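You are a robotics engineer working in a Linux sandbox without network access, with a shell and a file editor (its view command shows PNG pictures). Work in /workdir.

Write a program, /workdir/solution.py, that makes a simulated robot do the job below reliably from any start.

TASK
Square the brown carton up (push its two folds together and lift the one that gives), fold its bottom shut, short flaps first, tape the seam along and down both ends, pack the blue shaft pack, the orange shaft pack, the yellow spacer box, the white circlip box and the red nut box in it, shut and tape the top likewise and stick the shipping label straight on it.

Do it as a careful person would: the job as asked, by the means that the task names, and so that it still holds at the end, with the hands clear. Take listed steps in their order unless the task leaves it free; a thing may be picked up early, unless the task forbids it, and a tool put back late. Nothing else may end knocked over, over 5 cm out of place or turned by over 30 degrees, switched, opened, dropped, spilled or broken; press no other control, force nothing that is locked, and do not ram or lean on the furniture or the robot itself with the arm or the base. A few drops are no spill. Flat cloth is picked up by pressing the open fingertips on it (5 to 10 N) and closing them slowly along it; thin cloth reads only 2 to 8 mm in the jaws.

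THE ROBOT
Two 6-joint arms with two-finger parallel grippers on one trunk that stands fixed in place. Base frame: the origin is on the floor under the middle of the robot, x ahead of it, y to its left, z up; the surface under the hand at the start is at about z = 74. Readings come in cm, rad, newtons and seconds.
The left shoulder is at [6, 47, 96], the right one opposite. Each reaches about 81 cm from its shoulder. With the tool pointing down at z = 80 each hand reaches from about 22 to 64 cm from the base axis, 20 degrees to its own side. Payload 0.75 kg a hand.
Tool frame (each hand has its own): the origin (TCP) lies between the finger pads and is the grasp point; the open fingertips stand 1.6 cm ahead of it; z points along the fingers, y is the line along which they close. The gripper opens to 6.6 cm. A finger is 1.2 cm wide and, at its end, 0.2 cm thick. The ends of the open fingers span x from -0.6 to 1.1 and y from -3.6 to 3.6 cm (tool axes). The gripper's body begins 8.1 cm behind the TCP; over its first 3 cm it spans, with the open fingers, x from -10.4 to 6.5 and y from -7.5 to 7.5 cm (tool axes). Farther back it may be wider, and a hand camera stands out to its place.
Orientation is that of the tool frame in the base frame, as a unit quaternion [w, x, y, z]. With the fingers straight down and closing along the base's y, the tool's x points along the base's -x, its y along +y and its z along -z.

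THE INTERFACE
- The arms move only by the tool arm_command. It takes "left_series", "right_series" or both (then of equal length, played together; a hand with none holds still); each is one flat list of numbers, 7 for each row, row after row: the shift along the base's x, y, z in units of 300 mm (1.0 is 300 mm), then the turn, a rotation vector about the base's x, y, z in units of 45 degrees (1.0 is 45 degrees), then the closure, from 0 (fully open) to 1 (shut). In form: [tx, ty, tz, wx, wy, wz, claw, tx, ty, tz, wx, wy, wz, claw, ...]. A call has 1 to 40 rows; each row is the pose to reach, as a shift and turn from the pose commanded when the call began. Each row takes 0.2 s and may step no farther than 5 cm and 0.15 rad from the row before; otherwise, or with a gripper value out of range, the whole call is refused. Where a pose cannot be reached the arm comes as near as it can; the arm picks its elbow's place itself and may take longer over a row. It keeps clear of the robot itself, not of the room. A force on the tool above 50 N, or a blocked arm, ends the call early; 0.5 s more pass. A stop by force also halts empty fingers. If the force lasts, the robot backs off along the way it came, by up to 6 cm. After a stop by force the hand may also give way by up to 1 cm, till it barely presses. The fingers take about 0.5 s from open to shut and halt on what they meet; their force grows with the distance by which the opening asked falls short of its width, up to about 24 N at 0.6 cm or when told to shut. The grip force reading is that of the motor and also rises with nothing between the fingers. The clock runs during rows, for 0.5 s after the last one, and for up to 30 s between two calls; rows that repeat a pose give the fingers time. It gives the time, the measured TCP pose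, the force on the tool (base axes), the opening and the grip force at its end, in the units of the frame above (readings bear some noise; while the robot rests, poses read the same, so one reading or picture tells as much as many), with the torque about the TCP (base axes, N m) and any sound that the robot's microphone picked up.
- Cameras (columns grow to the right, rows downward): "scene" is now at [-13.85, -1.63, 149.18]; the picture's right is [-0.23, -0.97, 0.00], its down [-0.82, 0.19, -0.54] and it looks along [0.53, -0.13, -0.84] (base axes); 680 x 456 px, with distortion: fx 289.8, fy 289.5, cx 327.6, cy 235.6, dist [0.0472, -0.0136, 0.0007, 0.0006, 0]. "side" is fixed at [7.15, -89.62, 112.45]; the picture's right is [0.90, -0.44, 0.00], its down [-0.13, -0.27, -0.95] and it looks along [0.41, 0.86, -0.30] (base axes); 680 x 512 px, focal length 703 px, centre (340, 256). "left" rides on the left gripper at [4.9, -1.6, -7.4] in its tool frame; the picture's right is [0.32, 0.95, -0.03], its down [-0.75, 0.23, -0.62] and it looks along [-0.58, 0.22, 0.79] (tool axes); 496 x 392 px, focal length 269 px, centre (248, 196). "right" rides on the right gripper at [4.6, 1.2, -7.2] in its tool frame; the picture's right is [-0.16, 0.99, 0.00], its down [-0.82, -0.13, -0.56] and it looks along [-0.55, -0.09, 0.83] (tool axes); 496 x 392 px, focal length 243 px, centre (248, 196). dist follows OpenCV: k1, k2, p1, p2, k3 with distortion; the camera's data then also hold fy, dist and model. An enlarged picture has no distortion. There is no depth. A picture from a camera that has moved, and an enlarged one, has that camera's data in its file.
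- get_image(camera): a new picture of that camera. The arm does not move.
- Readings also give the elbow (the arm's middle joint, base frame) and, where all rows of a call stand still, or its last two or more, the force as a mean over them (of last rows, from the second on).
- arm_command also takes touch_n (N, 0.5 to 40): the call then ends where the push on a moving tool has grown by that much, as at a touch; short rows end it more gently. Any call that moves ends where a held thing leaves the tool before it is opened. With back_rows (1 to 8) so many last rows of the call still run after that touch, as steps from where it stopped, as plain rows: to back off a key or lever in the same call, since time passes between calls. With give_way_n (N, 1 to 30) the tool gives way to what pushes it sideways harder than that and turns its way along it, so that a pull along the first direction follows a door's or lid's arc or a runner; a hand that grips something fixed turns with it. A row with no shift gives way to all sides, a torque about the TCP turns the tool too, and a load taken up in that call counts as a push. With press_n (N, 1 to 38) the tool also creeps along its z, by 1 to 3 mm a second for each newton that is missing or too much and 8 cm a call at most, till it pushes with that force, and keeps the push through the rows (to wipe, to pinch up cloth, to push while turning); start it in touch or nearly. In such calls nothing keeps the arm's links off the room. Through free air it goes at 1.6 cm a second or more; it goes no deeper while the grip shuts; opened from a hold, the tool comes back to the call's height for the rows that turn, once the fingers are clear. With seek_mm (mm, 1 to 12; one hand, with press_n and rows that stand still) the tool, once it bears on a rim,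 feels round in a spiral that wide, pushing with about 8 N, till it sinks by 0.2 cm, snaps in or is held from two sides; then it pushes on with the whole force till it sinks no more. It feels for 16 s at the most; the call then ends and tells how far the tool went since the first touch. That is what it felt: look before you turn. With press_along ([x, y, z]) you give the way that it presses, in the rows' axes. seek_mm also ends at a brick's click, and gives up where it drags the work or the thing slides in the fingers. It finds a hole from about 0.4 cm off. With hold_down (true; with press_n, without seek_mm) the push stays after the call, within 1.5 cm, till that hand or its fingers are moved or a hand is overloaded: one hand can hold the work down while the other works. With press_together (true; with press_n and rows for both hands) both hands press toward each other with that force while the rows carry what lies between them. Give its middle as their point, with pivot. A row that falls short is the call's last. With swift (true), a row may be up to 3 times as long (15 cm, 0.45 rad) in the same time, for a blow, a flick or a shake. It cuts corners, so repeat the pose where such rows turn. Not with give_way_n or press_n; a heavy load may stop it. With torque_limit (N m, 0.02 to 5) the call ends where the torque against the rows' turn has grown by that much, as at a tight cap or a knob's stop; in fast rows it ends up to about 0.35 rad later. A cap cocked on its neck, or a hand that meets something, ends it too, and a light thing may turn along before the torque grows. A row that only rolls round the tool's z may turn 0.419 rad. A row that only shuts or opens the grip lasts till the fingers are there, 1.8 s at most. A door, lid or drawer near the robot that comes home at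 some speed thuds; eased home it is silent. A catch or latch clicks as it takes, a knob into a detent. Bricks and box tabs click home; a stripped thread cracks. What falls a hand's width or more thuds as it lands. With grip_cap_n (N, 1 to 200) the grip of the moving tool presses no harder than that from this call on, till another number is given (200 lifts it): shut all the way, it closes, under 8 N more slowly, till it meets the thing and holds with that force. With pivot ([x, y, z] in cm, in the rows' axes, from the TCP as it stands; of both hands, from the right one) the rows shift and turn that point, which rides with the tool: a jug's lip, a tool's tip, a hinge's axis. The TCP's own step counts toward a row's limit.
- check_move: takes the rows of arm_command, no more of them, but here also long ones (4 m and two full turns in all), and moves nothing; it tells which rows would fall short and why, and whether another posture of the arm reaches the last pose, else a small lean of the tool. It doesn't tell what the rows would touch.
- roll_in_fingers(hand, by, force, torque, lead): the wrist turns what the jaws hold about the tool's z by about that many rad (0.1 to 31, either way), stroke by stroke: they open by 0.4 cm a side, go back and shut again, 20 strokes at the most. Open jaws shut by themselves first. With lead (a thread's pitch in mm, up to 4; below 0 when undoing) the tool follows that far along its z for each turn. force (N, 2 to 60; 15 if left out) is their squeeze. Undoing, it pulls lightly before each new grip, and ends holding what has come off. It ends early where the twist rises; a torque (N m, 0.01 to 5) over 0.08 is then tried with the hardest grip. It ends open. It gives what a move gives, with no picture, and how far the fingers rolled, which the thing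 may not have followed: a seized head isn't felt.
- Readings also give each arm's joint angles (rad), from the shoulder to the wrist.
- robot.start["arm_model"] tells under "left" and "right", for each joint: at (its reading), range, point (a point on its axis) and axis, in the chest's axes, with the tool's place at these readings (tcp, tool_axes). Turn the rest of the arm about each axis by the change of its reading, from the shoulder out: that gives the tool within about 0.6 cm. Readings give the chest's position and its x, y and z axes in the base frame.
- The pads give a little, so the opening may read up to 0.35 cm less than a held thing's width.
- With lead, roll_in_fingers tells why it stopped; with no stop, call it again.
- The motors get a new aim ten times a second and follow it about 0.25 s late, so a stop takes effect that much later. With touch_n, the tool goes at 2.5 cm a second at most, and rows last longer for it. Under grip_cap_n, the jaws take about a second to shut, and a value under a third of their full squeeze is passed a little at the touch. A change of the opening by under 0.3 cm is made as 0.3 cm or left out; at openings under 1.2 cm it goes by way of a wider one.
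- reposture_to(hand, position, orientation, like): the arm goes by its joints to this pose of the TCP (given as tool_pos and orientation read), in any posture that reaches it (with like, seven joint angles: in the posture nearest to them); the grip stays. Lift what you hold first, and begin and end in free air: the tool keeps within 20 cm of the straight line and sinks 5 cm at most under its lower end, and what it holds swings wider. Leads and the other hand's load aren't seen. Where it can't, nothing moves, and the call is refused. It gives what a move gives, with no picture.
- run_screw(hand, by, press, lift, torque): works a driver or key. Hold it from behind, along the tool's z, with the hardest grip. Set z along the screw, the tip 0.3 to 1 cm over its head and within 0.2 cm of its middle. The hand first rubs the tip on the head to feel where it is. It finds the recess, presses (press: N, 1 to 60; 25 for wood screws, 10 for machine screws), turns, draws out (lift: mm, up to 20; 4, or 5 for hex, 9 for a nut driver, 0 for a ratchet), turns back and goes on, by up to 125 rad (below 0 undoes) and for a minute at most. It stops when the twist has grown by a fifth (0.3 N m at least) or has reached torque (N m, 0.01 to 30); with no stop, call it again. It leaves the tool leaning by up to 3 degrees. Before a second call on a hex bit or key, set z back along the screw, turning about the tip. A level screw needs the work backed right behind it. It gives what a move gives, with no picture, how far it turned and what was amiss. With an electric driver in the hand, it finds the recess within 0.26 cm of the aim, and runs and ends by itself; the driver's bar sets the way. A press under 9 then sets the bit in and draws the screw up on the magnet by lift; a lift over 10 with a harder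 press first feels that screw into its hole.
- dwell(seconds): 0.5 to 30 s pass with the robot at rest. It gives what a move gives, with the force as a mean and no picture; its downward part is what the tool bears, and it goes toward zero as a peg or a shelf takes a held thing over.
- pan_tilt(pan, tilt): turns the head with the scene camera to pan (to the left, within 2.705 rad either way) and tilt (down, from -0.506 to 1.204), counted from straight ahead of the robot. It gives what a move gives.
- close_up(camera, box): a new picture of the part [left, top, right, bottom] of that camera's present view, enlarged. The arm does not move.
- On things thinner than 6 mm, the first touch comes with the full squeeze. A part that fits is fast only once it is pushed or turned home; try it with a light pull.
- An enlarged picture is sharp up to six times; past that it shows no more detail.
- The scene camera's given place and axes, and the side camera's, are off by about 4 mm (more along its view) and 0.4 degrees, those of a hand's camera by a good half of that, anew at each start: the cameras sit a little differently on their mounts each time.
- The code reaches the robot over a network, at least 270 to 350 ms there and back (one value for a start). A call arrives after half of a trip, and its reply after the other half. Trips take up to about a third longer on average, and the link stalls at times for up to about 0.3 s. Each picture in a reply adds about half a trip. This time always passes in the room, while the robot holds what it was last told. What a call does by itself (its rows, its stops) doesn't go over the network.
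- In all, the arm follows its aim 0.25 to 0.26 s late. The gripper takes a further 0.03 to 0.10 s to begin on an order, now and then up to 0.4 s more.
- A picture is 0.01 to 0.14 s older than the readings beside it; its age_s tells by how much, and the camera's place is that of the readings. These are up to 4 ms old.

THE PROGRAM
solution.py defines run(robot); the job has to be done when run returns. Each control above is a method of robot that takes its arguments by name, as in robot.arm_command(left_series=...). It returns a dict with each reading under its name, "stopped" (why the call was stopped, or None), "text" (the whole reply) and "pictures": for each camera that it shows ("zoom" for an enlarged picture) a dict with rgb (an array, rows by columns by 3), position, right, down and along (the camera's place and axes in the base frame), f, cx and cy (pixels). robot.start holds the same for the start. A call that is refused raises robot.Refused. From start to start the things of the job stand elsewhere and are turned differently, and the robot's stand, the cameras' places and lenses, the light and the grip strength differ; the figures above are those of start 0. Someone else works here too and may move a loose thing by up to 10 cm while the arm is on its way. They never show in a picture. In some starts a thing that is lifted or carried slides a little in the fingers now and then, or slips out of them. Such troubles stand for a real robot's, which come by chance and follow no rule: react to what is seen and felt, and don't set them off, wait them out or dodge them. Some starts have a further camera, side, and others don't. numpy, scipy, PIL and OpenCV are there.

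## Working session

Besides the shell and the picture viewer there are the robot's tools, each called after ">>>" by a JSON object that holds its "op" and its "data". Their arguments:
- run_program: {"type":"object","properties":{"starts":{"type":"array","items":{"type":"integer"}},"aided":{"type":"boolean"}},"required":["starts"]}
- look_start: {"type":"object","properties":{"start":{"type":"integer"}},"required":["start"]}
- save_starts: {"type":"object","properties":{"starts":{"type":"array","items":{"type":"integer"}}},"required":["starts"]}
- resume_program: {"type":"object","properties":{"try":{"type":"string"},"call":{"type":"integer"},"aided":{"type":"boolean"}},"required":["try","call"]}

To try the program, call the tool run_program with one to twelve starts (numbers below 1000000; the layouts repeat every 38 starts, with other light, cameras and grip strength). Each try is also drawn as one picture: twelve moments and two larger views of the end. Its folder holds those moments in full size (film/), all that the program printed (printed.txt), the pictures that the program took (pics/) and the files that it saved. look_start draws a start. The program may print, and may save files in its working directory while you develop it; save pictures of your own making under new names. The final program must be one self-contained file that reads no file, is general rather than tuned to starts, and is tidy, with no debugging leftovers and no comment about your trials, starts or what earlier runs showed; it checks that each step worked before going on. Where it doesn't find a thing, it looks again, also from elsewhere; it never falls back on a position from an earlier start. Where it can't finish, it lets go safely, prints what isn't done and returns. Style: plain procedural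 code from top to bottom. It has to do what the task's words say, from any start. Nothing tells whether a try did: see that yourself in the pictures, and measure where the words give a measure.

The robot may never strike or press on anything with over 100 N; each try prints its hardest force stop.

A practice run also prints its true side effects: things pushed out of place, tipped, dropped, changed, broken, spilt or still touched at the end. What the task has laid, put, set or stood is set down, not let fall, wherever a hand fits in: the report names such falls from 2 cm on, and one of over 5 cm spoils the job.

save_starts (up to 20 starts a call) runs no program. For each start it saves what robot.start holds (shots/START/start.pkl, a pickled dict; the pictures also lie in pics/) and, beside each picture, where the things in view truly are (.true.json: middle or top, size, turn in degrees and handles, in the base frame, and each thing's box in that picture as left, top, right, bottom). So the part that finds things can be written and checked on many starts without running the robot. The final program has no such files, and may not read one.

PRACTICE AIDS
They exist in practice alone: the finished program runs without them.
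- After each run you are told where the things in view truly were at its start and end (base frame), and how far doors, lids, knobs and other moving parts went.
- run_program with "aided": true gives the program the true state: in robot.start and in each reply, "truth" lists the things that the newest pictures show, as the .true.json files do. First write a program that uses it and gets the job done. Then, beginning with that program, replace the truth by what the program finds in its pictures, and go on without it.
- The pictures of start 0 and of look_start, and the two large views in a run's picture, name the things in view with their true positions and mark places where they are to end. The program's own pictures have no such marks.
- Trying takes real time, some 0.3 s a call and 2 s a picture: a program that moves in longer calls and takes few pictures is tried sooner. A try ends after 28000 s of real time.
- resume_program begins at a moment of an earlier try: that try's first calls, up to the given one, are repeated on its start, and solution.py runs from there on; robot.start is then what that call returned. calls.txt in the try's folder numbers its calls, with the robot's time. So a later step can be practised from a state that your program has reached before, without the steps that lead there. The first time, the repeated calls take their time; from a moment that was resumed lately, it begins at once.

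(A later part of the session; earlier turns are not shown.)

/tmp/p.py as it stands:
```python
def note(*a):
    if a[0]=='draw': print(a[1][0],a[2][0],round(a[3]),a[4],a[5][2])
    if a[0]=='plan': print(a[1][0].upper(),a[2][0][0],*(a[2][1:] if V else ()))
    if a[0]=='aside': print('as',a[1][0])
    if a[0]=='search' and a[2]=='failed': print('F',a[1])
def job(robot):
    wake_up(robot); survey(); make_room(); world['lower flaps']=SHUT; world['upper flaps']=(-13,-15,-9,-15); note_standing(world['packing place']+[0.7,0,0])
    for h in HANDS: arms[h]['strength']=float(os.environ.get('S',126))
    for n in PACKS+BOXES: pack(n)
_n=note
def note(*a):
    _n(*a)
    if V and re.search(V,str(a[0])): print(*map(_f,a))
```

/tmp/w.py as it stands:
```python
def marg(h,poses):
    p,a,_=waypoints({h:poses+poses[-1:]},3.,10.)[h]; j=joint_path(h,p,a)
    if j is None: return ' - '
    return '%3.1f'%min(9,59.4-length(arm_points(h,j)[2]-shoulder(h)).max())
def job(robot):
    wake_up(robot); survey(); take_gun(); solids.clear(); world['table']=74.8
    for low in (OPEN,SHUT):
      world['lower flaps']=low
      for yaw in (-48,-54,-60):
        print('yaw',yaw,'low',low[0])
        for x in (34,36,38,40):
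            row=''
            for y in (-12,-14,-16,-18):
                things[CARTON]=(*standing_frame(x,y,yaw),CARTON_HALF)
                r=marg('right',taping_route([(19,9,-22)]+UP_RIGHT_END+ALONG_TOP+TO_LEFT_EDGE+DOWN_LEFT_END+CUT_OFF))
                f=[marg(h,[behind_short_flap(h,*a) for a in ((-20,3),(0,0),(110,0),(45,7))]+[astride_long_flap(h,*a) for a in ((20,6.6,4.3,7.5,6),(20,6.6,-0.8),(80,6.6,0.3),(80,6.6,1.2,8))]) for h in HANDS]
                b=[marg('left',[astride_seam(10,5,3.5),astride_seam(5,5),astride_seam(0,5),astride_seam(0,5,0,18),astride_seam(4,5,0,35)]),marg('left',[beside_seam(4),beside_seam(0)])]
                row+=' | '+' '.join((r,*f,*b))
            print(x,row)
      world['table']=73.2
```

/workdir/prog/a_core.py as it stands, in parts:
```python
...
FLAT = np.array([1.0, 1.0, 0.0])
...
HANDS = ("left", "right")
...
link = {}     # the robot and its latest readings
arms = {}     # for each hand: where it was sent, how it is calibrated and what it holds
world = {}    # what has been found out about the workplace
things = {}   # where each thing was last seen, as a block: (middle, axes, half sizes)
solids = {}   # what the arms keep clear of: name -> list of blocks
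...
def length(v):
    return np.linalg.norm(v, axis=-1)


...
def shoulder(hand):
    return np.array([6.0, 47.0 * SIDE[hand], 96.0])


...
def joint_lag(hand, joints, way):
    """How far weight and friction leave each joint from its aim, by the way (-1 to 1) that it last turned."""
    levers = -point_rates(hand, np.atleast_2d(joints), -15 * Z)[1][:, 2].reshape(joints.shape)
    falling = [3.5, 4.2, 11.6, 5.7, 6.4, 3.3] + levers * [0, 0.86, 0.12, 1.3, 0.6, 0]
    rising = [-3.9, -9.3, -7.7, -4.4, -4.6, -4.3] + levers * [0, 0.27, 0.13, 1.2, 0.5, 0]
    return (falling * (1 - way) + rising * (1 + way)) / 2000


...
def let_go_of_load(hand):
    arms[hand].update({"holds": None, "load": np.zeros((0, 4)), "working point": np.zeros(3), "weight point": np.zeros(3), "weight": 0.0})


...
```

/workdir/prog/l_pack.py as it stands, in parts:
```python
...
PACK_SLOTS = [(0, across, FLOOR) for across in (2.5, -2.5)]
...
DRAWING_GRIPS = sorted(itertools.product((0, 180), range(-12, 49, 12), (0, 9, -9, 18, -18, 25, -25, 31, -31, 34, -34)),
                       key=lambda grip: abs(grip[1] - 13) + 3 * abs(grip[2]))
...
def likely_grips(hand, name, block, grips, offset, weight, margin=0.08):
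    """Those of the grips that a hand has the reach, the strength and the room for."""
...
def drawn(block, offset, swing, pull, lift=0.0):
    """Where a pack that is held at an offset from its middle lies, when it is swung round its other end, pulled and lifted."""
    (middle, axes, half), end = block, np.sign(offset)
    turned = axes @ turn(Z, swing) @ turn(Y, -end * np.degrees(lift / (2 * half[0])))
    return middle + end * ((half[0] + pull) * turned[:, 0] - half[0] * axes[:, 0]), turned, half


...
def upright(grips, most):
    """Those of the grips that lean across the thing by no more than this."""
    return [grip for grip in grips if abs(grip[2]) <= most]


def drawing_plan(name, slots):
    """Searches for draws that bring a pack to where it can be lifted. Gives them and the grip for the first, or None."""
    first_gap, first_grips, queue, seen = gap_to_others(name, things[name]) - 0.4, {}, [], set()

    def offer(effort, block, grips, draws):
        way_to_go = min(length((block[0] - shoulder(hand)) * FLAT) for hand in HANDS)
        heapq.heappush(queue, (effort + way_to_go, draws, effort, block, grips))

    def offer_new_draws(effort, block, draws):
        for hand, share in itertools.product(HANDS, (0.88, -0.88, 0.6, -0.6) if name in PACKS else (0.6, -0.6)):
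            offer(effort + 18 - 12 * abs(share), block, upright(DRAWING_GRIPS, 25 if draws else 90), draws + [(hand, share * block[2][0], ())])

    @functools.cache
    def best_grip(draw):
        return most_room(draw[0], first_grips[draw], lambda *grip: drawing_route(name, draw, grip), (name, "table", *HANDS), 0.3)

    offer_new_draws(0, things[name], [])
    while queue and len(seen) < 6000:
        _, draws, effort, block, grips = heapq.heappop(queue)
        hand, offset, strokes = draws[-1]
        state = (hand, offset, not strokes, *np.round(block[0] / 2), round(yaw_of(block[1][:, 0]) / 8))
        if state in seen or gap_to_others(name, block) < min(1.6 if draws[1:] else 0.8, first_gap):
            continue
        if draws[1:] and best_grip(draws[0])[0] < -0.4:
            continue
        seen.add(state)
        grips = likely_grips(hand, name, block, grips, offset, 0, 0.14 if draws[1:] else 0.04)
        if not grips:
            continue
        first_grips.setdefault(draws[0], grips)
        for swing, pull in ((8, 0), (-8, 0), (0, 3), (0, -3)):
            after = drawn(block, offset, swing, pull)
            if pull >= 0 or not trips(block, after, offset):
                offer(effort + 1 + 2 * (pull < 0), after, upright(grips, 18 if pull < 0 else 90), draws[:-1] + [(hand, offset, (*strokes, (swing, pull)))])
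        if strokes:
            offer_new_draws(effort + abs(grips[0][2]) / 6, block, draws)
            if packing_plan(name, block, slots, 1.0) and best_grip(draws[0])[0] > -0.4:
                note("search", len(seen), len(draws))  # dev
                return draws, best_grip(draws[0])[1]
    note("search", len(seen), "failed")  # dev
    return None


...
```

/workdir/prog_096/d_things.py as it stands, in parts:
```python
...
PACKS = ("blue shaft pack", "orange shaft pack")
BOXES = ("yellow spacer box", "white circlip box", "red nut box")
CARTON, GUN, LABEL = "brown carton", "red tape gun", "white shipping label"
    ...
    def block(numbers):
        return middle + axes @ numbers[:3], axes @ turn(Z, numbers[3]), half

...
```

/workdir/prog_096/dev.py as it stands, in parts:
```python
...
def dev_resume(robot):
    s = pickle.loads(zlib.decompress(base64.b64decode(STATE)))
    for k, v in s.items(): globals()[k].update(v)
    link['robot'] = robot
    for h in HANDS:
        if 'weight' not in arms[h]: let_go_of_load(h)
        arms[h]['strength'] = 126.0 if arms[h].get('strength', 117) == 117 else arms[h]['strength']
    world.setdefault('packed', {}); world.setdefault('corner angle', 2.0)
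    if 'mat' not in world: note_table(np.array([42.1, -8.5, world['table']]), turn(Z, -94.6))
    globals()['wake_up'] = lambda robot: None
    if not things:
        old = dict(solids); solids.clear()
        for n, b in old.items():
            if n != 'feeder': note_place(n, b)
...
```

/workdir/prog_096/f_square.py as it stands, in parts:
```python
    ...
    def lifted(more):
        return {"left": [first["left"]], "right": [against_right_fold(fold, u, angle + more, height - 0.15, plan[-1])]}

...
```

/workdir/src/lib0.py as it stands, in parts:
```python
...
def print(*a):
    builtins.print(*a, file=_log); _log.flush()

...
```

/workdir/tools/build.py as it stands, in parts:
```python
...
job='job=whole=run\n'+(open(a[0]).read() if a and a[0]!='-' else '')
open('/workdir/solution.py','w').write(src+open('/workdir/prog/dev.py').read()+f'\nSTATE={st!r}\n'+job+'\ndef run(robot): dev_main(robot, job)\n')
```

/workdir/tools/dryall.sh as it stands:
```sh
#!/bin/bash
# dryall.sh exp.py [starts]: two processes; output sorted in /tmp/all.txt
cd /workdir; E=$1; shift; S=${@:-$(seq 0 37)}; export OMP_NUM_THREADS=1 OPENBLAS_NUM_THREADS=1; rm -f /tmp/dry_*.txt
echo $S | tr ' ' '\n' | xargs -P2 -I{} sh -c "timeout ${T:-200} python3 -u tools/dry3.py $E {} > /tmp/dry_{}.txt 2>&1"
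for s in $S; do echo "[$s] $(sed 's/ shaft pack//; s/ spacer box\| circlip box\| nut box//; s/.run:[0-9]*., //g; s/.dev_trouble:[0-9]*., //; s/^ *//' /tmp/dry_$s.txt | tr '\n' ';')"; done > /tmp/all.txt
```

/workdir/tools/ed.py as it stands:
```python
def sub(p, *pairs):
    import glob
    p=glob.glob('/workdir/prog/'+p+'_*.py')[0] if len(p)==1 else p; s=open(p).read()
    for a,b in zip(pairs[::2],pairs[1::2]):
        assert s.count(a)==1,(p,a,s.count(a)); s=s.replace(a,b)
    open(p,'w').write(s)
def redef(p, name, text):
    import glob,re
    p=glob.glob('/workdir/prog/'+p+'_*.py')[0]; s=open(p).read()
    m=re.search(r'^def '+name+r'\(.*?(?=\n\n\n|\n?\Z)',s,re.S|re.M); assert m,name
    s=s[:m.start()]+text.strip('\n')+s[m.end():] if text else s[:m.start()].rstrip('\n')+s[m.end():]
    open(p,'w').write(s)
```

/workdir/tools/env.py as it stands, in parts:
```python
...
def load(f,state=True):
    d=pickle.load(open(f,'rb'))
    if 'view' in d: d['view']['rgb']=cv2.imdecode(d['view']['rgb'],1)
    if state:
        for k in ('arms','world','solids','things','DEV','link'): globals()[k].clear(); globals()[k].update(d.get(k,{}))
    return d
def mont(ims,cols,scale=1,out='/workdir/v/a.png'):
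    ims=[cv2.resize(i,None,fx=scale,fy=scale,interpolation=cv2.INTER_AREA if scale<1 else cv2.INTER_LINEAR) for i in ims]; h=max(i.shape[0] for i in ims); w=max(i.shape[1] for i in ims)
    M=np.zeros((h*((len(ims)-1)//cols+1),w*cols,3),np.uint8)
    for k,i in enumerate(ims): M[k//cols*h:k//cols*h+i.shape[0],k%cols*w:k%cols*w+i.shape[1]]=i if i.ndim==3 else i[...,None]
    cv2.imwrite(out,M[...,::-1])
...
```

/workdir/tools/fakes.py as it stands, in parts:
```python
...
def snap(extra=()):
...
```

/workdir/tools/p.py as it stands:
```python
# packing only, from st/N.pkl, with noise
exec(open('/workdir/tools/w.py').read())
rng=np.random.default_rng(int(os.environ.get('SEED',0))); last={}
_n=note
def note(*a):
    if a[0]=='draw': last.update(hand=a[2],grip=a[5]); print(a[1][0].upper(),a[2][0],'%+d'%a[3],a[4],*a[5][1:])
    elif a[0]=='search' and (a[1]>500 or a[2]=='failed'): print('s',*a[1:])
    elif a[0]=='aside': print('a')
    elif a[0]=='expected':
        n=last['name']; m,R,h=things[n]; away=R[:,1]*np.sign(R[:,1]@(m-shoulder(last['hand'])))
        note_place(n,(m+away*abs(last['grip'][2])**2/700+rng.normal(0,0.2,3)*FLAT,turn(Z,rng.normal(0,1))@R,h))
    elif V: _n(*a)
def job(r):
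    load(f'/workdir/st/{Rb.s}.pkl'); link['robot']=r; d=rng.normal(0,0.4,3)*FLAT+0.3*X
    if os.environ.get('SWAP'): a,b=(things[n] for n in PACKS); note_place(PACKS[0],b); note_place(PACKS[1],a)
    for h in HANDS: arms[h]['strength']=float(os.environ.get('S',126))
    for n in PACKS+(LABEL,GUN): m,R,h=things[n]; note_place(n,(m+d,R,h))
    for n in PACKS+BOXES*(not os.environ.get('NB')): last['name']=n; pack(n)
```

```bash
cd /workdir && cat > /tmp/e.py <<'E'
exec(open('/workdir/tools/ed.py').read())
sub('l', '''        way_to_go = min(length((block[0] - shoulder(hand)) * FLAT) for hand in HANDS)
        heapq.heappush(queue, (effort + way_to_go, draws, effort, block, grips))''','''        way_to_go = min(length((block[0] - shoulder(hand)) * FLAT) for hand in HANDS)
        if grips:
            heapq.heappush(queue, (effort + way_to_go, draws, effort, block, grips))''')
E
python3 /tmp/e.py
python3 - <<'E'
p='/workdir/prog/dev.py'; s=open(p).read()
s=s.replace("        if 'weight' not in arms[h]: let_go_of_load(h)\n","        if 'weight' not in arms[h]: let_go_of_load(h)\n        if 'aim' not in arms[h]: arms[h]['aim'] = arms[h]['joints'] - joint_lag(h, arms[h]['joints'], arms[h]['way'])\n")
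open(p,'w').write(s)
E
time NB=1 T=100 tools/dryall.sh tools/p.py; cut -c1-230 /tmp/all.txt
```

```text
[0] B r +10 pRppppppp 12 0;0 ok 116 238 1.4;
[1] B r -10 LLLLLppp 12 -31;s 258 failed;1 TROUBLE the orange is out of reach ['job:18', 'pack:280', 'draw_nearer:186', 'cleared_drawing_plan:181'];
[2] a;B l -10 LpLpLpppppppp 0 34;O r -10 LLLLL 48 -18;2 ok 180 250 1.6;
[3] B r -10 LLLLLpLp 24 -31;a;O l -10 pppppppp 12 25;3 ok 172 248 1.5;
[4] B r -10 LLLL 24 -9;O r +10 RppRppppRp 24 -18;4 ok 133 280 0.8;
[5] B r +10 RRpRpRRpp 12 -31;a;O l -10 ppLLpLLp 0 9;5 ok 162 263 1.7;
[6] B r -10 LL 24 0;a;O l -10 ppp 0 18;O l -10 pppppppppR 12 25;6 ok 191 269 2.9;
[7] a;B l -10 LLLLpLpp 0 18;O r -10 LLLLL 48 -18;7 ok 174 234 2.7;
[8] B r +10 ppppRppp 24 -18;O r -10 LLL 24 0;8 ok 131 254 1.0;
[9] a;B l -10 LpLpppppppLp 12 -31;O r +10 RpRppRR 12 25;9 ok 185 248 1.4;
[10] O r +10 ppppp 12 0;10 ok 101 253 0.8;
[11] B r +10 ppR 12 0;O r +10 pppppp 12 0;11 ok 123 258 0.9;
[12] O r +10 ppppppp 24 0;12 ok 101 243 0.7;
[13] B l -10 pppLpLpppp 12 9;O r -10 LLLLLL 48 -25;13 ok 139 253 1.4;
[14] B l -10 pLpppp 0 -9;O r -10 LLLLLL 24 -25;14 ok 140 248 0.8;
[15] s 1607 1;a;s 661 1;B l -7 LLLppppL 12 25;O r +10 RRRpRpRpR 12 34;15 ok 173 248 20.3;
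[16] O r +10 pppRpppR 36 0;16 ok 105 237 0.8;
[17] B r -10 LLLLL 24 -18;O l -7 pRRRppppLppppLLpLLpLp 12 -31;17 ok 156 266 1.2;
[18] a;a;B l -7 LLL 0 -31;B l -7 LLppp 12 9;B l +7 XXXXRXX 24 9;O r +10 RpRppRpR 12 -18;18 ok 251 278 3.9;
[19] B r +10 RRpppp 24 0;19 ok 101 257 0.7;
[20] B r -10 LLLLL 24 -18;s 5966 3;a;a;s 3649 3;O l -10 LLLpp -12 -18;O l -10 Lppppppp -12 -25;20 ok 243 287 95.4;
[21] s 230 failed;21 TROUBLE the blue is out of reach ['job:18', 'pack:280', 'draw_nearer:186', 'cleared_drawing_plan:181'];
[22] B r -10 LLLLLLL 36 -31;a;O l -10 pLppppp 12 18;22 ok 176 249 1.6;
[23] O l -10 LppLLLLp 0 9;23 ok 107 248 0.7;
[24] B r +10 pppp 12 0;24 ok 100 281 0.7;
[25] B r +10 RRRppRpppR 12 -31;s 2075 failed;25 TROUBLE the orange is out of reach ['job:18', 'pack:280', 'draw_nearer:186', 'cleared_drawing_plan:181'];
[26] B r +10 RRRppppRp 12 25;a;s 1856 2;O l -10 pp 48 -34;O l -10 pRppp 0 25;a;a;O l -10 ppppppR 12 31;26 ok 286 297 24.2;
[27] s 1996 1;B r +10 pppppRppppppppRRppRppRpppp -12 18;O r -10 LL 12 0;27 ok 149 251 19.7;
[28] a;B l -10 ppLLLp 12 -9;O r +10 ppRpRR 12 0;28 ok 171 245 1.8;
[29] O r +10 ppppppp 24 0;29 ok 100 249 0.7;
[30] B r +10 RppRpRRp 12 -18;O l -10 LLLpLppp 0 -31;30 ok 135 226 0.9;
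[31] O r +10 pRppppRp 12 -9;31 ok 104 246 0.7;
[32] B r +10 ppRRppR 12 -9;O l -10 pppLLLp 0 9;32 ok 123 263 0.9;
[33] a;B l -10 ppppp 0 0;O r -10 LLLLL 48 -18;33 ok 166 273 1.7;
[34] B r -10 LLLLLL 36 -18;O l -10 pRppppppLpppLp 12 0;34 ok 133 246 0.9;
[35] B r +10 Rpppp 12 0;35 ok 103 232 0.7;
[36] B r +10 RpppppRp 12 -9;O r -10 LLL 24 0;36 ok 131 248 1.0;
[37] B r +10 pppppppRpppppppRRppRpp 12 -18;37 ok 127 259 0.9;
real	1m59.152s
user	3m50.374s
sys	0m5.055s
```

```bash
cd /workdir && cat tools/snaps.py; cat tools/fakes.py | head -120; cat tools/w.py; cat tools/dry3.py
```

```text
import sys; A=sys.argv[1:]
exec(open('/workdir/tools/env.py').read())
exec(open('/workdir/tools/fakes.py').read())
class Rb: s=0
ims=[]
for f in A:
    load('runs/'+f+'.pkl'); snap(); ims.append(np.load('/tmp/snap_0.npy'))
mont(ims,3,1)
def explain(hand,poses,ignore=AT_WORK):
    points,axes,op=waypoints({hand:poses+poses[-1:]},3.0,10.0)[hand]; o=postures_for(hand,points,axes); m=joint_margin(o)
    for k in range(len(o)): print(hand,points[k],o[k,0],o[k,1,3:],m[k],clearance(hand,o[k,:1],op.max(),ignore))
if os.environ.get('X'):
    _mr=most_room
    def most_room(hand,options,route,ignore=(),enough=1.5):
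        options=list(options); r=_mr(hand,options,route,ignore,enough)
        if r[0]<0: print(r); explain(hand,route(*r[1]),ignore); sys.exit()
        return r
def spotted(n,*a):
    note_place(n,things[n]); return True
def dev_gun(*a): pass
def gripped(*a): return True
def heard(s): return 9
def see_in_hand(h): pass
def dev_inside(h): pass
def worst(hand,poses,ignore=AT_WORK):
    p,a,op=waypoints({hand:poses+poses[-1:]},3.0,10.0)[hand]; j=joint_path(hand,p,a)
    if j is None:
        o=postures_for(hand,p,a); m=joint_margin(o).max(1); k=m.argmin(); return 'unreach %d/%d'%(k,len(m)),o[k,0].round(2),round(m[k],2)
    c=clearance(hand,j,op.max(),ignore); k=c.argmin(); P,r=arm_balls(hand,j[k:k+1],op.max()); P=P[0]
    g={n:gap_to(P,b)-r for n,b in solids.items() if n not in ignore}; g['plat']=np.hypot(np.maximum(P[:,0]-18,0),np.maximum(P[:,2]-83.5,0))-1.2-r
    if 'table' not in ignore: g['table']=P[:,2]-world['table']-r
    n=min(g,key=lambda n:g[n].min()); return '%.1f at %d/%d'%(c[k],k,len(c)),n,int(g[n].argmin()),round(float(g[n].min()),1)
def dev_label(t): pass

def snap(extra=()):
    k=4; im=np.full((290,400,3),255,np.uint8)
    def px(p): return np.int32(np.c_[(55-p[:,1])*k,(86-p[:,0])*k])
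    def poly(b,c,t=-1):
        h=cv2.convexHull(px(corners_of(*b))); cv2.fillConvexPoly(im,h,c) if t<0 else cv2.polylines(im,[h],True,c,1)
    col={'blue':(0,80,255),'orange':(255,140,0),'yellow':(220,200,0),'white':(150,150,150),'red':(230,0,0),'brown':(200,160,110)}
    poly(world['table top'],(232,232,240)); poly(world['mat'],(200,230,200))
    for n in things:
        for b in solids.get(n,[]): poly(b,(40,40,40) if n==LABEL else col[n.split()[0]],1 if b[2][2]<0.1 else -1)
    for P in ('packing place','taping place'): poly((*standing_frame(*world[P]),CARTON_HALF),(0,150,0),1)
    for b in extra: poly(b,(255,0,255),1)
    for h in HANDS: cv2.circle(im,px(shoulder(h)[None])[0].tolist(),int(58*k),(170,170,255),1)
    cv2.putText(im,str(Rb.s),(3,285),0,0.6,(0,0,0),2); cv2.rectangle(im,(0,0),(399,289),(0,0,0),1); np.save(f'/tmp/snap_{Rb.s}.npy',im)
confirmed=spotted
def tape_shows(v,spots): return np.full(len(spots),world['upper flaps'][2]>72)
def see_label_in_hand(r): return (0,0)
def label_lies_straight(): return True
def dev_near(*a): pass
def note(*a):
    if a[0]=='roomiest':
        r=[x for x in a[1:] if isinstance(x,float)]
        if min(r)<float(os.environ.get('R',0)): print(DEV.get('stage','')[:12],*map(_f,a[1:]))
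    if V and re.search(V,str(a[0])): print(*map(_f,a))
def dev_steps(steps):
    for h in HANDS: arms[h]['strength']=float(os.environ.get('S',126))
    return [s for s in steps if not (os.environ.get('NP') and 'packing the' in s[0])]
def dev_trouble(t): raise t
job=run
# dry3.py exp.py starts... : ideal robot, vision replaced by expectation
import sys; A=sys.argv[1:]
exec(open('/workdir/tools/env.py').read())
sys.path.insert(0,'/workdir/tools'); from lay import truth
V=os.environ.get('V')
def note(*a):
    if V and re.search(V,str(a[0])): print('  ',*map(_f,a))
def show(*a): pass
def angles(*a): pass
def ckpt(n=''): DEV['stage']=n
class Rb:
    Refused=KeyError
    def rd(s): return dict(link['readings'],text='',stopped=None,clock=Rb.t,pictures=dict(Rb.start['pictures'],zoom=Rb.start['pictures']['scene']))
    def arm_command(s,**kw):
        for h in HANDS:
            if h+'_series' in kw:
                r=np.array(kw[h+'_series']).reshape(-1,7); r=np.vstack([np.zeros(7),r]); R=matrix_of(r[:,3:6]*np.pi/4)
                assert len(r)<=41 and length(np.diff(r[:,:3],axis=0)).max()*30<=5 and angle_between(R[1:],R[:-1]).max()<=0.15,'step'
        Rb.t+=0.2*len(r)+0.7
        return s.rd()
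    def __getattr__(s,n): return lambda **kw:s.rd()
def dev_moved(h,row,stop,o): link['readings'][h+'_joint angles']=list(np.insert(row[6:12],2,0)); link['readings'][h+'_width']=max(row[21],0.25)
def survey():
    T=truth(Rb.s); world['table']=T['yellow spacer box']['foot_top_z'][0] if 'yellow spacer box' in T else 74; world['table felt']=True
    solids["back of the table"] = [([102, 0, 90], np.eye(3), [25, 100, 25])]; look('scene')
    for n in HALF_SIZES:
        t=T.get(n.replace('white ship','ship'))
        if not t: continue
        c=np.array(t['centre'])+(8*heading(t['yaw']) if n==CARTON else 0); yaw=t['yaw']+90*(n==LABEL)
        if n!=GUN and heading(yaw)@(X if n==LABEL else -Y)<0: yaw+=180
        note_place(n,as_block(n,[*c[:2],yaw,t['size'][0]/7.44 if n in BOXES else 1,0]))
    note_place(GUN,as_block(GUN,[*json.load(open('/workdir/tools/guns.json'))[str(Rb.s)],1,0])); m=json.load(open('/workdir/tools/mats.json'))[str(Rb.s)]; note_table(np.array([*m[:2],world['table']]),turn(Z,m[2]))
    try: feel_table()
    except Trouble as e:
        if 'not felt' not in str(e): raise
        move(left=[shifted('left',10*Z)]); park('left')
def find(n): return things[n]
def fit_carton(blocks,guesses,spread,least=0):
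    if len(guesses)==7 and guesses[0][3]>95: guesses=guesses[1:]
    solids[CARTON]=blocks(guesses[0]); return guesses[0]
if os.path.exists('/workdir/tools/fakes.py'): exec(open('/workdir/tools/fakes.py').read())
exec(open(A[0]).read())
for s in (range(38) if A[1]=='all' else map(int,A[1:])):
    Rb.s=s; Rb.t=0; Rb.start=pickle.load(open(f'/workdir/shots/{s}/start.pkl','rb')); DEV['n']=0; DEV.pop('left',0); t0=time.time()
    try: job(Rb()); print(s,'ok',round(Rb.t),DEV['n'],round(time.time()-t0,1))
    except Trouble as e: snap(); print(s,'TROUBLE',e,[f'{f.name}:{f.lineno}' for f in traceback.extract_tb(e.__traceback__)][1:])
```

```bash
cd /workdir && cat > tools/sn.py <<'E'
import sys; A=sys.argv[1:]
exec(open('/workdir/tools/env.py').read())
exec(open('/workdir/tools/fakes.py').read())
class Rb: s=0
ims=[]
for f in A:
    Rb.s=int(f.strip('t'))
    if f[0]!='t': load(f'st/{f}.pkl'); Rb.s+=100; snap()
    ims.append(np.load(f'/tmp/snap_{Rb.s}.npy'))
mont(ims,3,1)
E
python3 tools/sn.py t1 t21 t25 20 26 15 27 18 37
```

```text
(no output)
```

View /workdir/v/a.png

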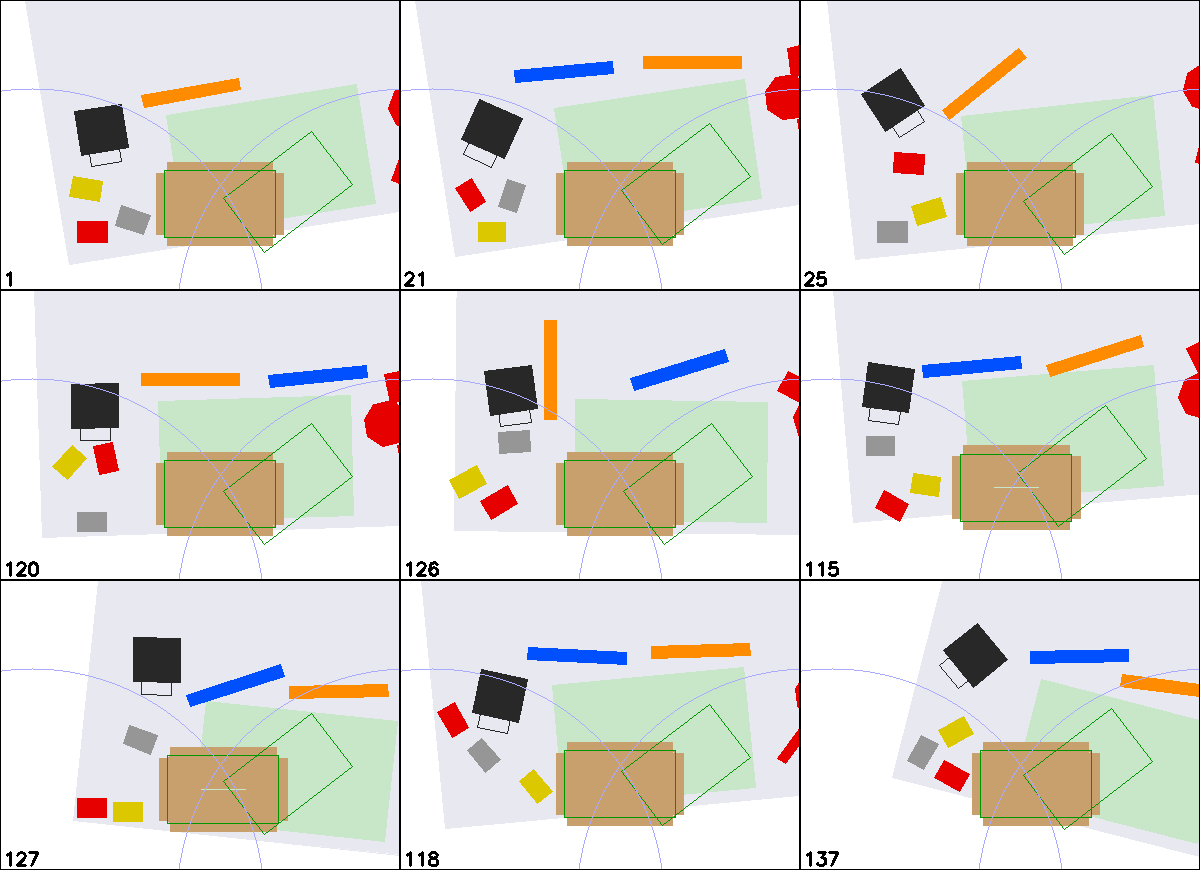

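```bash
cd /workdir && cat > /tmp/e.py <<'E'
exec(open('/workdir/tools/ed.py').read())
sub('l', '''def drawing_plan(name, slots):
    """Searches for draws that bring a pack to where it can be lifted. Gives them and the grip for the first, or None."""
''','''def drawing_plan(name, slots, careful=True):
    """Searches for draws that bring a pack to where it can be lifted. Gives them and the grip for the first, or None.

    A careful plan leaves its later draws a reserve, as a pack does not end just where it is drawn to.
    """
''','upright(DRAWING_GRIPS, 25 if draws else 90)','upright(DRAWING_GRIPS, 25 if draws and careful else 90)',
'0.14 if draws[1:] else 0.04)','0.14 if draws[1:] and careful else 0.04)',
'min(1.6 if draws[1:] else 0.8, first_gap)','min(1.6 if draws[1:] and careful else 0.8, first_gap)',
'''                offer(effort + 1 + 2 * (pull < 0), after, upright(grips, 18 if pull < 0 else 90), draws[:-1] + [(hand, offset, (*strokes, (swing, pull)))])''',
'''                offer(effort + 1 + 2 * (pull < 0), after, upright(grips, 90 if pull >= 0 else 18 if careful else 25),
                      draws[:-1] + [(hand, offset, (*strokes, (swing, pull)))])''',
'''    note("search", len(seen), "failed")  # dev
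    return None''','''    note("search", len(seen), "failed")  # dev
    return drawing_plan(name, slots, False) if careful else None''',
'len(seen) < 6000','len(seen) < (2500 if careful else 6000)')
E
python3 /tmp/e.py; time NB=1 T=200 tools/dryall.sh tools/p.py 1 21 25 20 26 15; cut -c1-330 /tmp/all.txt
```

```text
[1] B r -10 LLLLLppp 12 -31;s 258 failed;s 258 failed;O l -10 XXL -12 -18;s 326 failed;s 326 failed;O l -10 X 36 9;O r +10 RpRppppRpppR 12 -34;1 ok 201 258 3.3;
[21] s 230 failed;s 560 3;a;s 230 failed;s 559 3;B l -7 LXLLp -12 -18;s 511 2;a;a;B l -7 LpLppp 12 9;O r +10 RppRRRppp 0 25;21 ok 273 289 8.4;
[25] B r +10 RRRppRpppR 12 -31;s 2075 failed;s 1856 2;a;s 168 failed;O l -7 pp -12 -9;a;O l +7 XXXXRR 36 18;25 ok 229 275 44.9;
[20] B r -10 LLLLL 24 -18;s 2500 failed;s 6000 failed;20 TROUBLE the orange is out of reach ['job:18', 'pack:284', 'draw_nearer:190', 'cleared_drawing_plan:185'];
[26] B r +10 RRRppppRp 12 25;a;s 1856 2;O l -10 pp 48 -34;O l -10 pRppp 0 25;a;a;O l -10 ppppppR 12 31;26 ok 286 297 20.3;
[15] s 1607 1;a;s 661 1;B l -7 LLLppppL 12 25;O r +10 RRRpRpRpR 12 34;15 ok 173 248 15.6;
real	1m25.432s
user	2m39.268s
sys	0m1.235s
```

```bash
cd /workdir && cat > /tmp/q.py <<'E'
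exec(open('/workdir/tools/p.py').read())
def job(r):
    load(f'/workdir/st/{Rb.s}.pkl'); link['robot']=r
    for h in HANDS: arms[h]['strength']=126
    n=PACKS[1]; solids.pop(PACKS[0]); 
    for b in BOXES: solids.pop(b)
    blk=things[n]; print(blk[0],blk[2],[ (b[0],b[2]) for b in solids[LABEL]], world['table'])
    for push in (0,3,6,9):
        b=drawn(blk,-7,0,-push)
        for hand,off in (('left',-10.5),('left',-7.2),('right',10.5),('right',11.3)):
            g=likely_grips(hand,n,b,DRAWING_GRIPS,off,0,0.04); g2=likely_grips(hand,n,b,DRAWING_GRIPS,off,0,0.14)
            print(push,hand,off,len(g),g[:3],len(g2),g2[:2])
E
python3 tools/dry3.py /tmp/q.py 20
```

```text
[63.7  7.4 75.1] [12.3  1.5  1.4] [(array([54.1, 31.2, 81.2]), array([5.7 , 3.8 , 0.01])), (array([57.1 , 31.25, 77.45]), array([5.5 , 5.9 , 3.75]))] 73.7
0 left -10.5 16 [(0, 12, 18), (0, 0, 18), (180, 0, -18)] 10 [(0, 12, 18), (180, -12, -18)]
0 left -7.2 21 [(0, 12, 18), (0, 24, 18), (0, 12, 25)] 16 [(0, 24, 18), (0, 12, 25)]
0 right 10.5 0 [] 0 []
0 right 11.3 1 [(180, 36, -34)] 0 []
3 left -10.5 17 [(0, 12, 18), (0, 24, 18), (0, 12, 25)] 13 [(0, 24, 18), (0, 12, 25)]
3 left -7.2 18 [(0, 24, 18), (0, 12, 25), (0, 36, 18)] 10 [(0, 24, 25), (0, 12, 31)]
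3 right 10.5 5 [(180, 24, -31), (180, 24, -34), (180, 36, -31)] 0 []
3 right 11.3 7 [(180, 36, -25), (180, 24, -31), (180, 24, -34)] 0 []
6 left -10.5 19 [(0, 24, 18), (0, 12, 25), (0, 36, 18)] 10 [(0, 24, 25), (0, 12, 31)]
6 left -7.2 12 [(0, 24, 25), (0, 12, 31), (0, 36, 25)] 2 [(0, 24, 34), (0, 36, 34)]
6 right 10.5 13 [(180, 24, -25), (180, 12, -31), (180, 36, -25)] 4 [(180, 24, -31), (180, 24, -34)]
6 right 11.3 15 [(180, 36, -18), (180, 24, -25), (180, 12, -31)] 5 [(180, 24, -31), (180, 24, -34)]
9 left -10.5 12 [(0, 24, 25), (0, 12, 31), (0, 36, 25)] 3 [(0, 24, 31), (0, 24, 34)]
9 left -7.2 4 [(0, 24, 31), (0, 24, 34), (0, 36, 31)] 0 []
9 right 10.5 19 [(180, 24, -18), (180, 12, -25), (180, 36, -18)] 10 [(180, 24, -25), (180, 12, -31)]
9 right 11.3 21 [(180, 24, -18), (180, 12, -25), (180, 36, -18)] 12 [(180, 24, -25), (180, 12, -31)]
20 ok 0 196 0.0
```

```bash
cd /workdir && cat > /tmp/e.py <<'E'
exec(open('/workdir/tools/ed.py').read())
sub('l','len(seen) < (2500 if careful else 6000)','len(seen) < 12000')
E
python3 /tmp/e.py; cat > /tmp/q.py <<'E'
exec(open('/workdir/tools/p.py').read())
import cProfile,pstats
def job(r):
    load(f'/workdir/st/{Rb.s}.pkl'); link['robot']=r
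    for h in HANDS: arms[h]['strength']=126
    n=PACKS[1]; solids.pop(PACKS[0]); 
    for b in BOXES: solids.pop(b)
    p=cProfile.Profile(); p.enable(); print(drawing_plan(n,PACK_SLOTS[1:],False)); p.disable()
    pstats.Stats(p).sort_stats('cumtime').print_stats(14)
E
OMP_NUM_THREADS=1 python3 tools/dry3.py /tmp/q.py 20 | cut -c1-300 | grep -v '^$'
```

```text
([('left', np.float64(-10.824), ((0, 3), (8, 0), (8, 0), (8, 0), (0, 3))), ('left', np.float64(10.824), ((-8, 0),)), ('left', np.float64(-10.824), ((8, 0), (0, 3), (8, 0), (0, 3), (0, 3), (0, 3), (0, 3)))], (180, 0, -18))
         467035 function calls (465329 primitive calls) in 0.417 seconds
   Ordered by: cumulative time
   List reduced from 187 to 14 due to restriction <14>
   ncalls  tottime  percall  cumtime  percall filename:lineno(function)
        1    0.005    0.005    0.417    0.417 /workdir/prog/l_pack.py:128(drawing_plan)
      449    0.010    0.000    0.155    0.000 /workdir/prog/l_pack.py:46(likely_grips)
       95    0.001    0.000    0.144    0.002 /workdir/prog/l_pack.py:70(packing_plan)
      192    0.001    0.000    0.142    0.001 /workdir/prog/a_core.py:445(room_along)
      314    0.010    0.000    0.106    0.000 /workdir/prog/a_core.py:207(clearance)
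       95    0.000    0.000    0.079    0.001 /workdir/prog/l_pack.py:72(room_at_table)
       95    0.000    0.000    0.079    0.001 /workdir/prog/l_pack.py:57(room_to_grip)
       18    0.000    0.000    0.077    0.004 /workdir/prog/l_pack.py:144(best_grip)
       18    0.000    0.000    0.077    0.004 /workdir/prog/a_core.py:452(most_room)
      891    0.052    0.000    0.072    0.000 /workdir/prog/a_core.py:186(gap_to)
      641    0.034    0.000    0.065    0.000 /workdir/prog/a_core.py:149(postures_for)
      192    0.009    0.000    0.049    0.000 /workdir/prog/a_core.py:410(joint_path)
2272/1816    0.001    0.000    0.047    0.000 {built-in method builtins.sorted}
      570    0.000    0.000    0.046    0.000 /workdir/prog/l_pack.py:84(<genexpr>)
20 ok 0 196 0.4
```

```bash
cd /workdir && time NB=1 T=500 tools/dryall.sh tools/p.py 20; cut -c1-330 /tmp/all.txt; for sd in 1 2; do SEED=$sd NB=1 T=150 tools/dryall.sh tools/p.py 1 21 25 20 26 15 18 27 2 3 6 17 30 9; grep -E 'TROUBLE|failed|^\[[0-9]*\][^k]*$' /tmp/all.txt | cut -c1-260; done
```

```text
[20] B r -10 LLLLL 24 -18;s 5966 3;a;a;s 3649 3;O l -10 LLLpp -12 -18;O l -10 Lppppppp -12 -25;20 ok 243 287 83.8;
[1] B r -10 LLLLLpppL 24 -31;s 524 failed;s 524 failed;O l -10 XX -12 -18;a;s 664 6;O l -10 ppLp -12 -25;s 706 3;s 706 3;O l +7 RR 48 31;O r +10 pRppppppppppRR 48 -31;1 ok 264 284 7.7;
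[21] s 239 failed;s 538 3;a;s 239 failed;s 538 3;B l -7 LXLLpL -12 -18;B l -10 Lppp 0 9;O r +10 RppRRRppp 0 25;21 ok 199 261 3.4;
[26] B r +10 RRRppppRp 12 -25;a;a;s 12000 failed;
[1] B r -10 LLLLLppp 24 -31;s 278 failed;s 278 failed;O l -10 RX -12 -25;s 261 failed;s 261 failed;O l -10 XL 24 25;s 251 failed;s 251 failed;O l -10 XX 36 25;a;a;s 1549 7;O l -10 Lp 48 31;s 777 6;s 777 6;O l -7 pppL 36 18;s 1020 failed;a;a;s 1020 failed;O l -
[21] s 199 failed;a;s 199 failed;B l -7 pL -12 -18;s 729 3;s 729 3;B l +7 RRRpp 36 31;a;B l +7 Rp 36 25;B r +10 ppppppppp 48 9;O r +10 RppRRRppp 0 25;21 ok 292 297 5.3;
[25] B r +10 RRRppRpppR 12 -31;s 2092 failed;s 1953 2;a;s 177 failed;O l -7 pp -12 -9;a;O l +7 XRRRRRXLX 48 0;25 ok 230 275 51.3;
[26] B r +10 RRRpppRp 12 25;s 1396 1;a;a;
real	1m24.139s
user	1m23.995s
sys	0m0.098s
```

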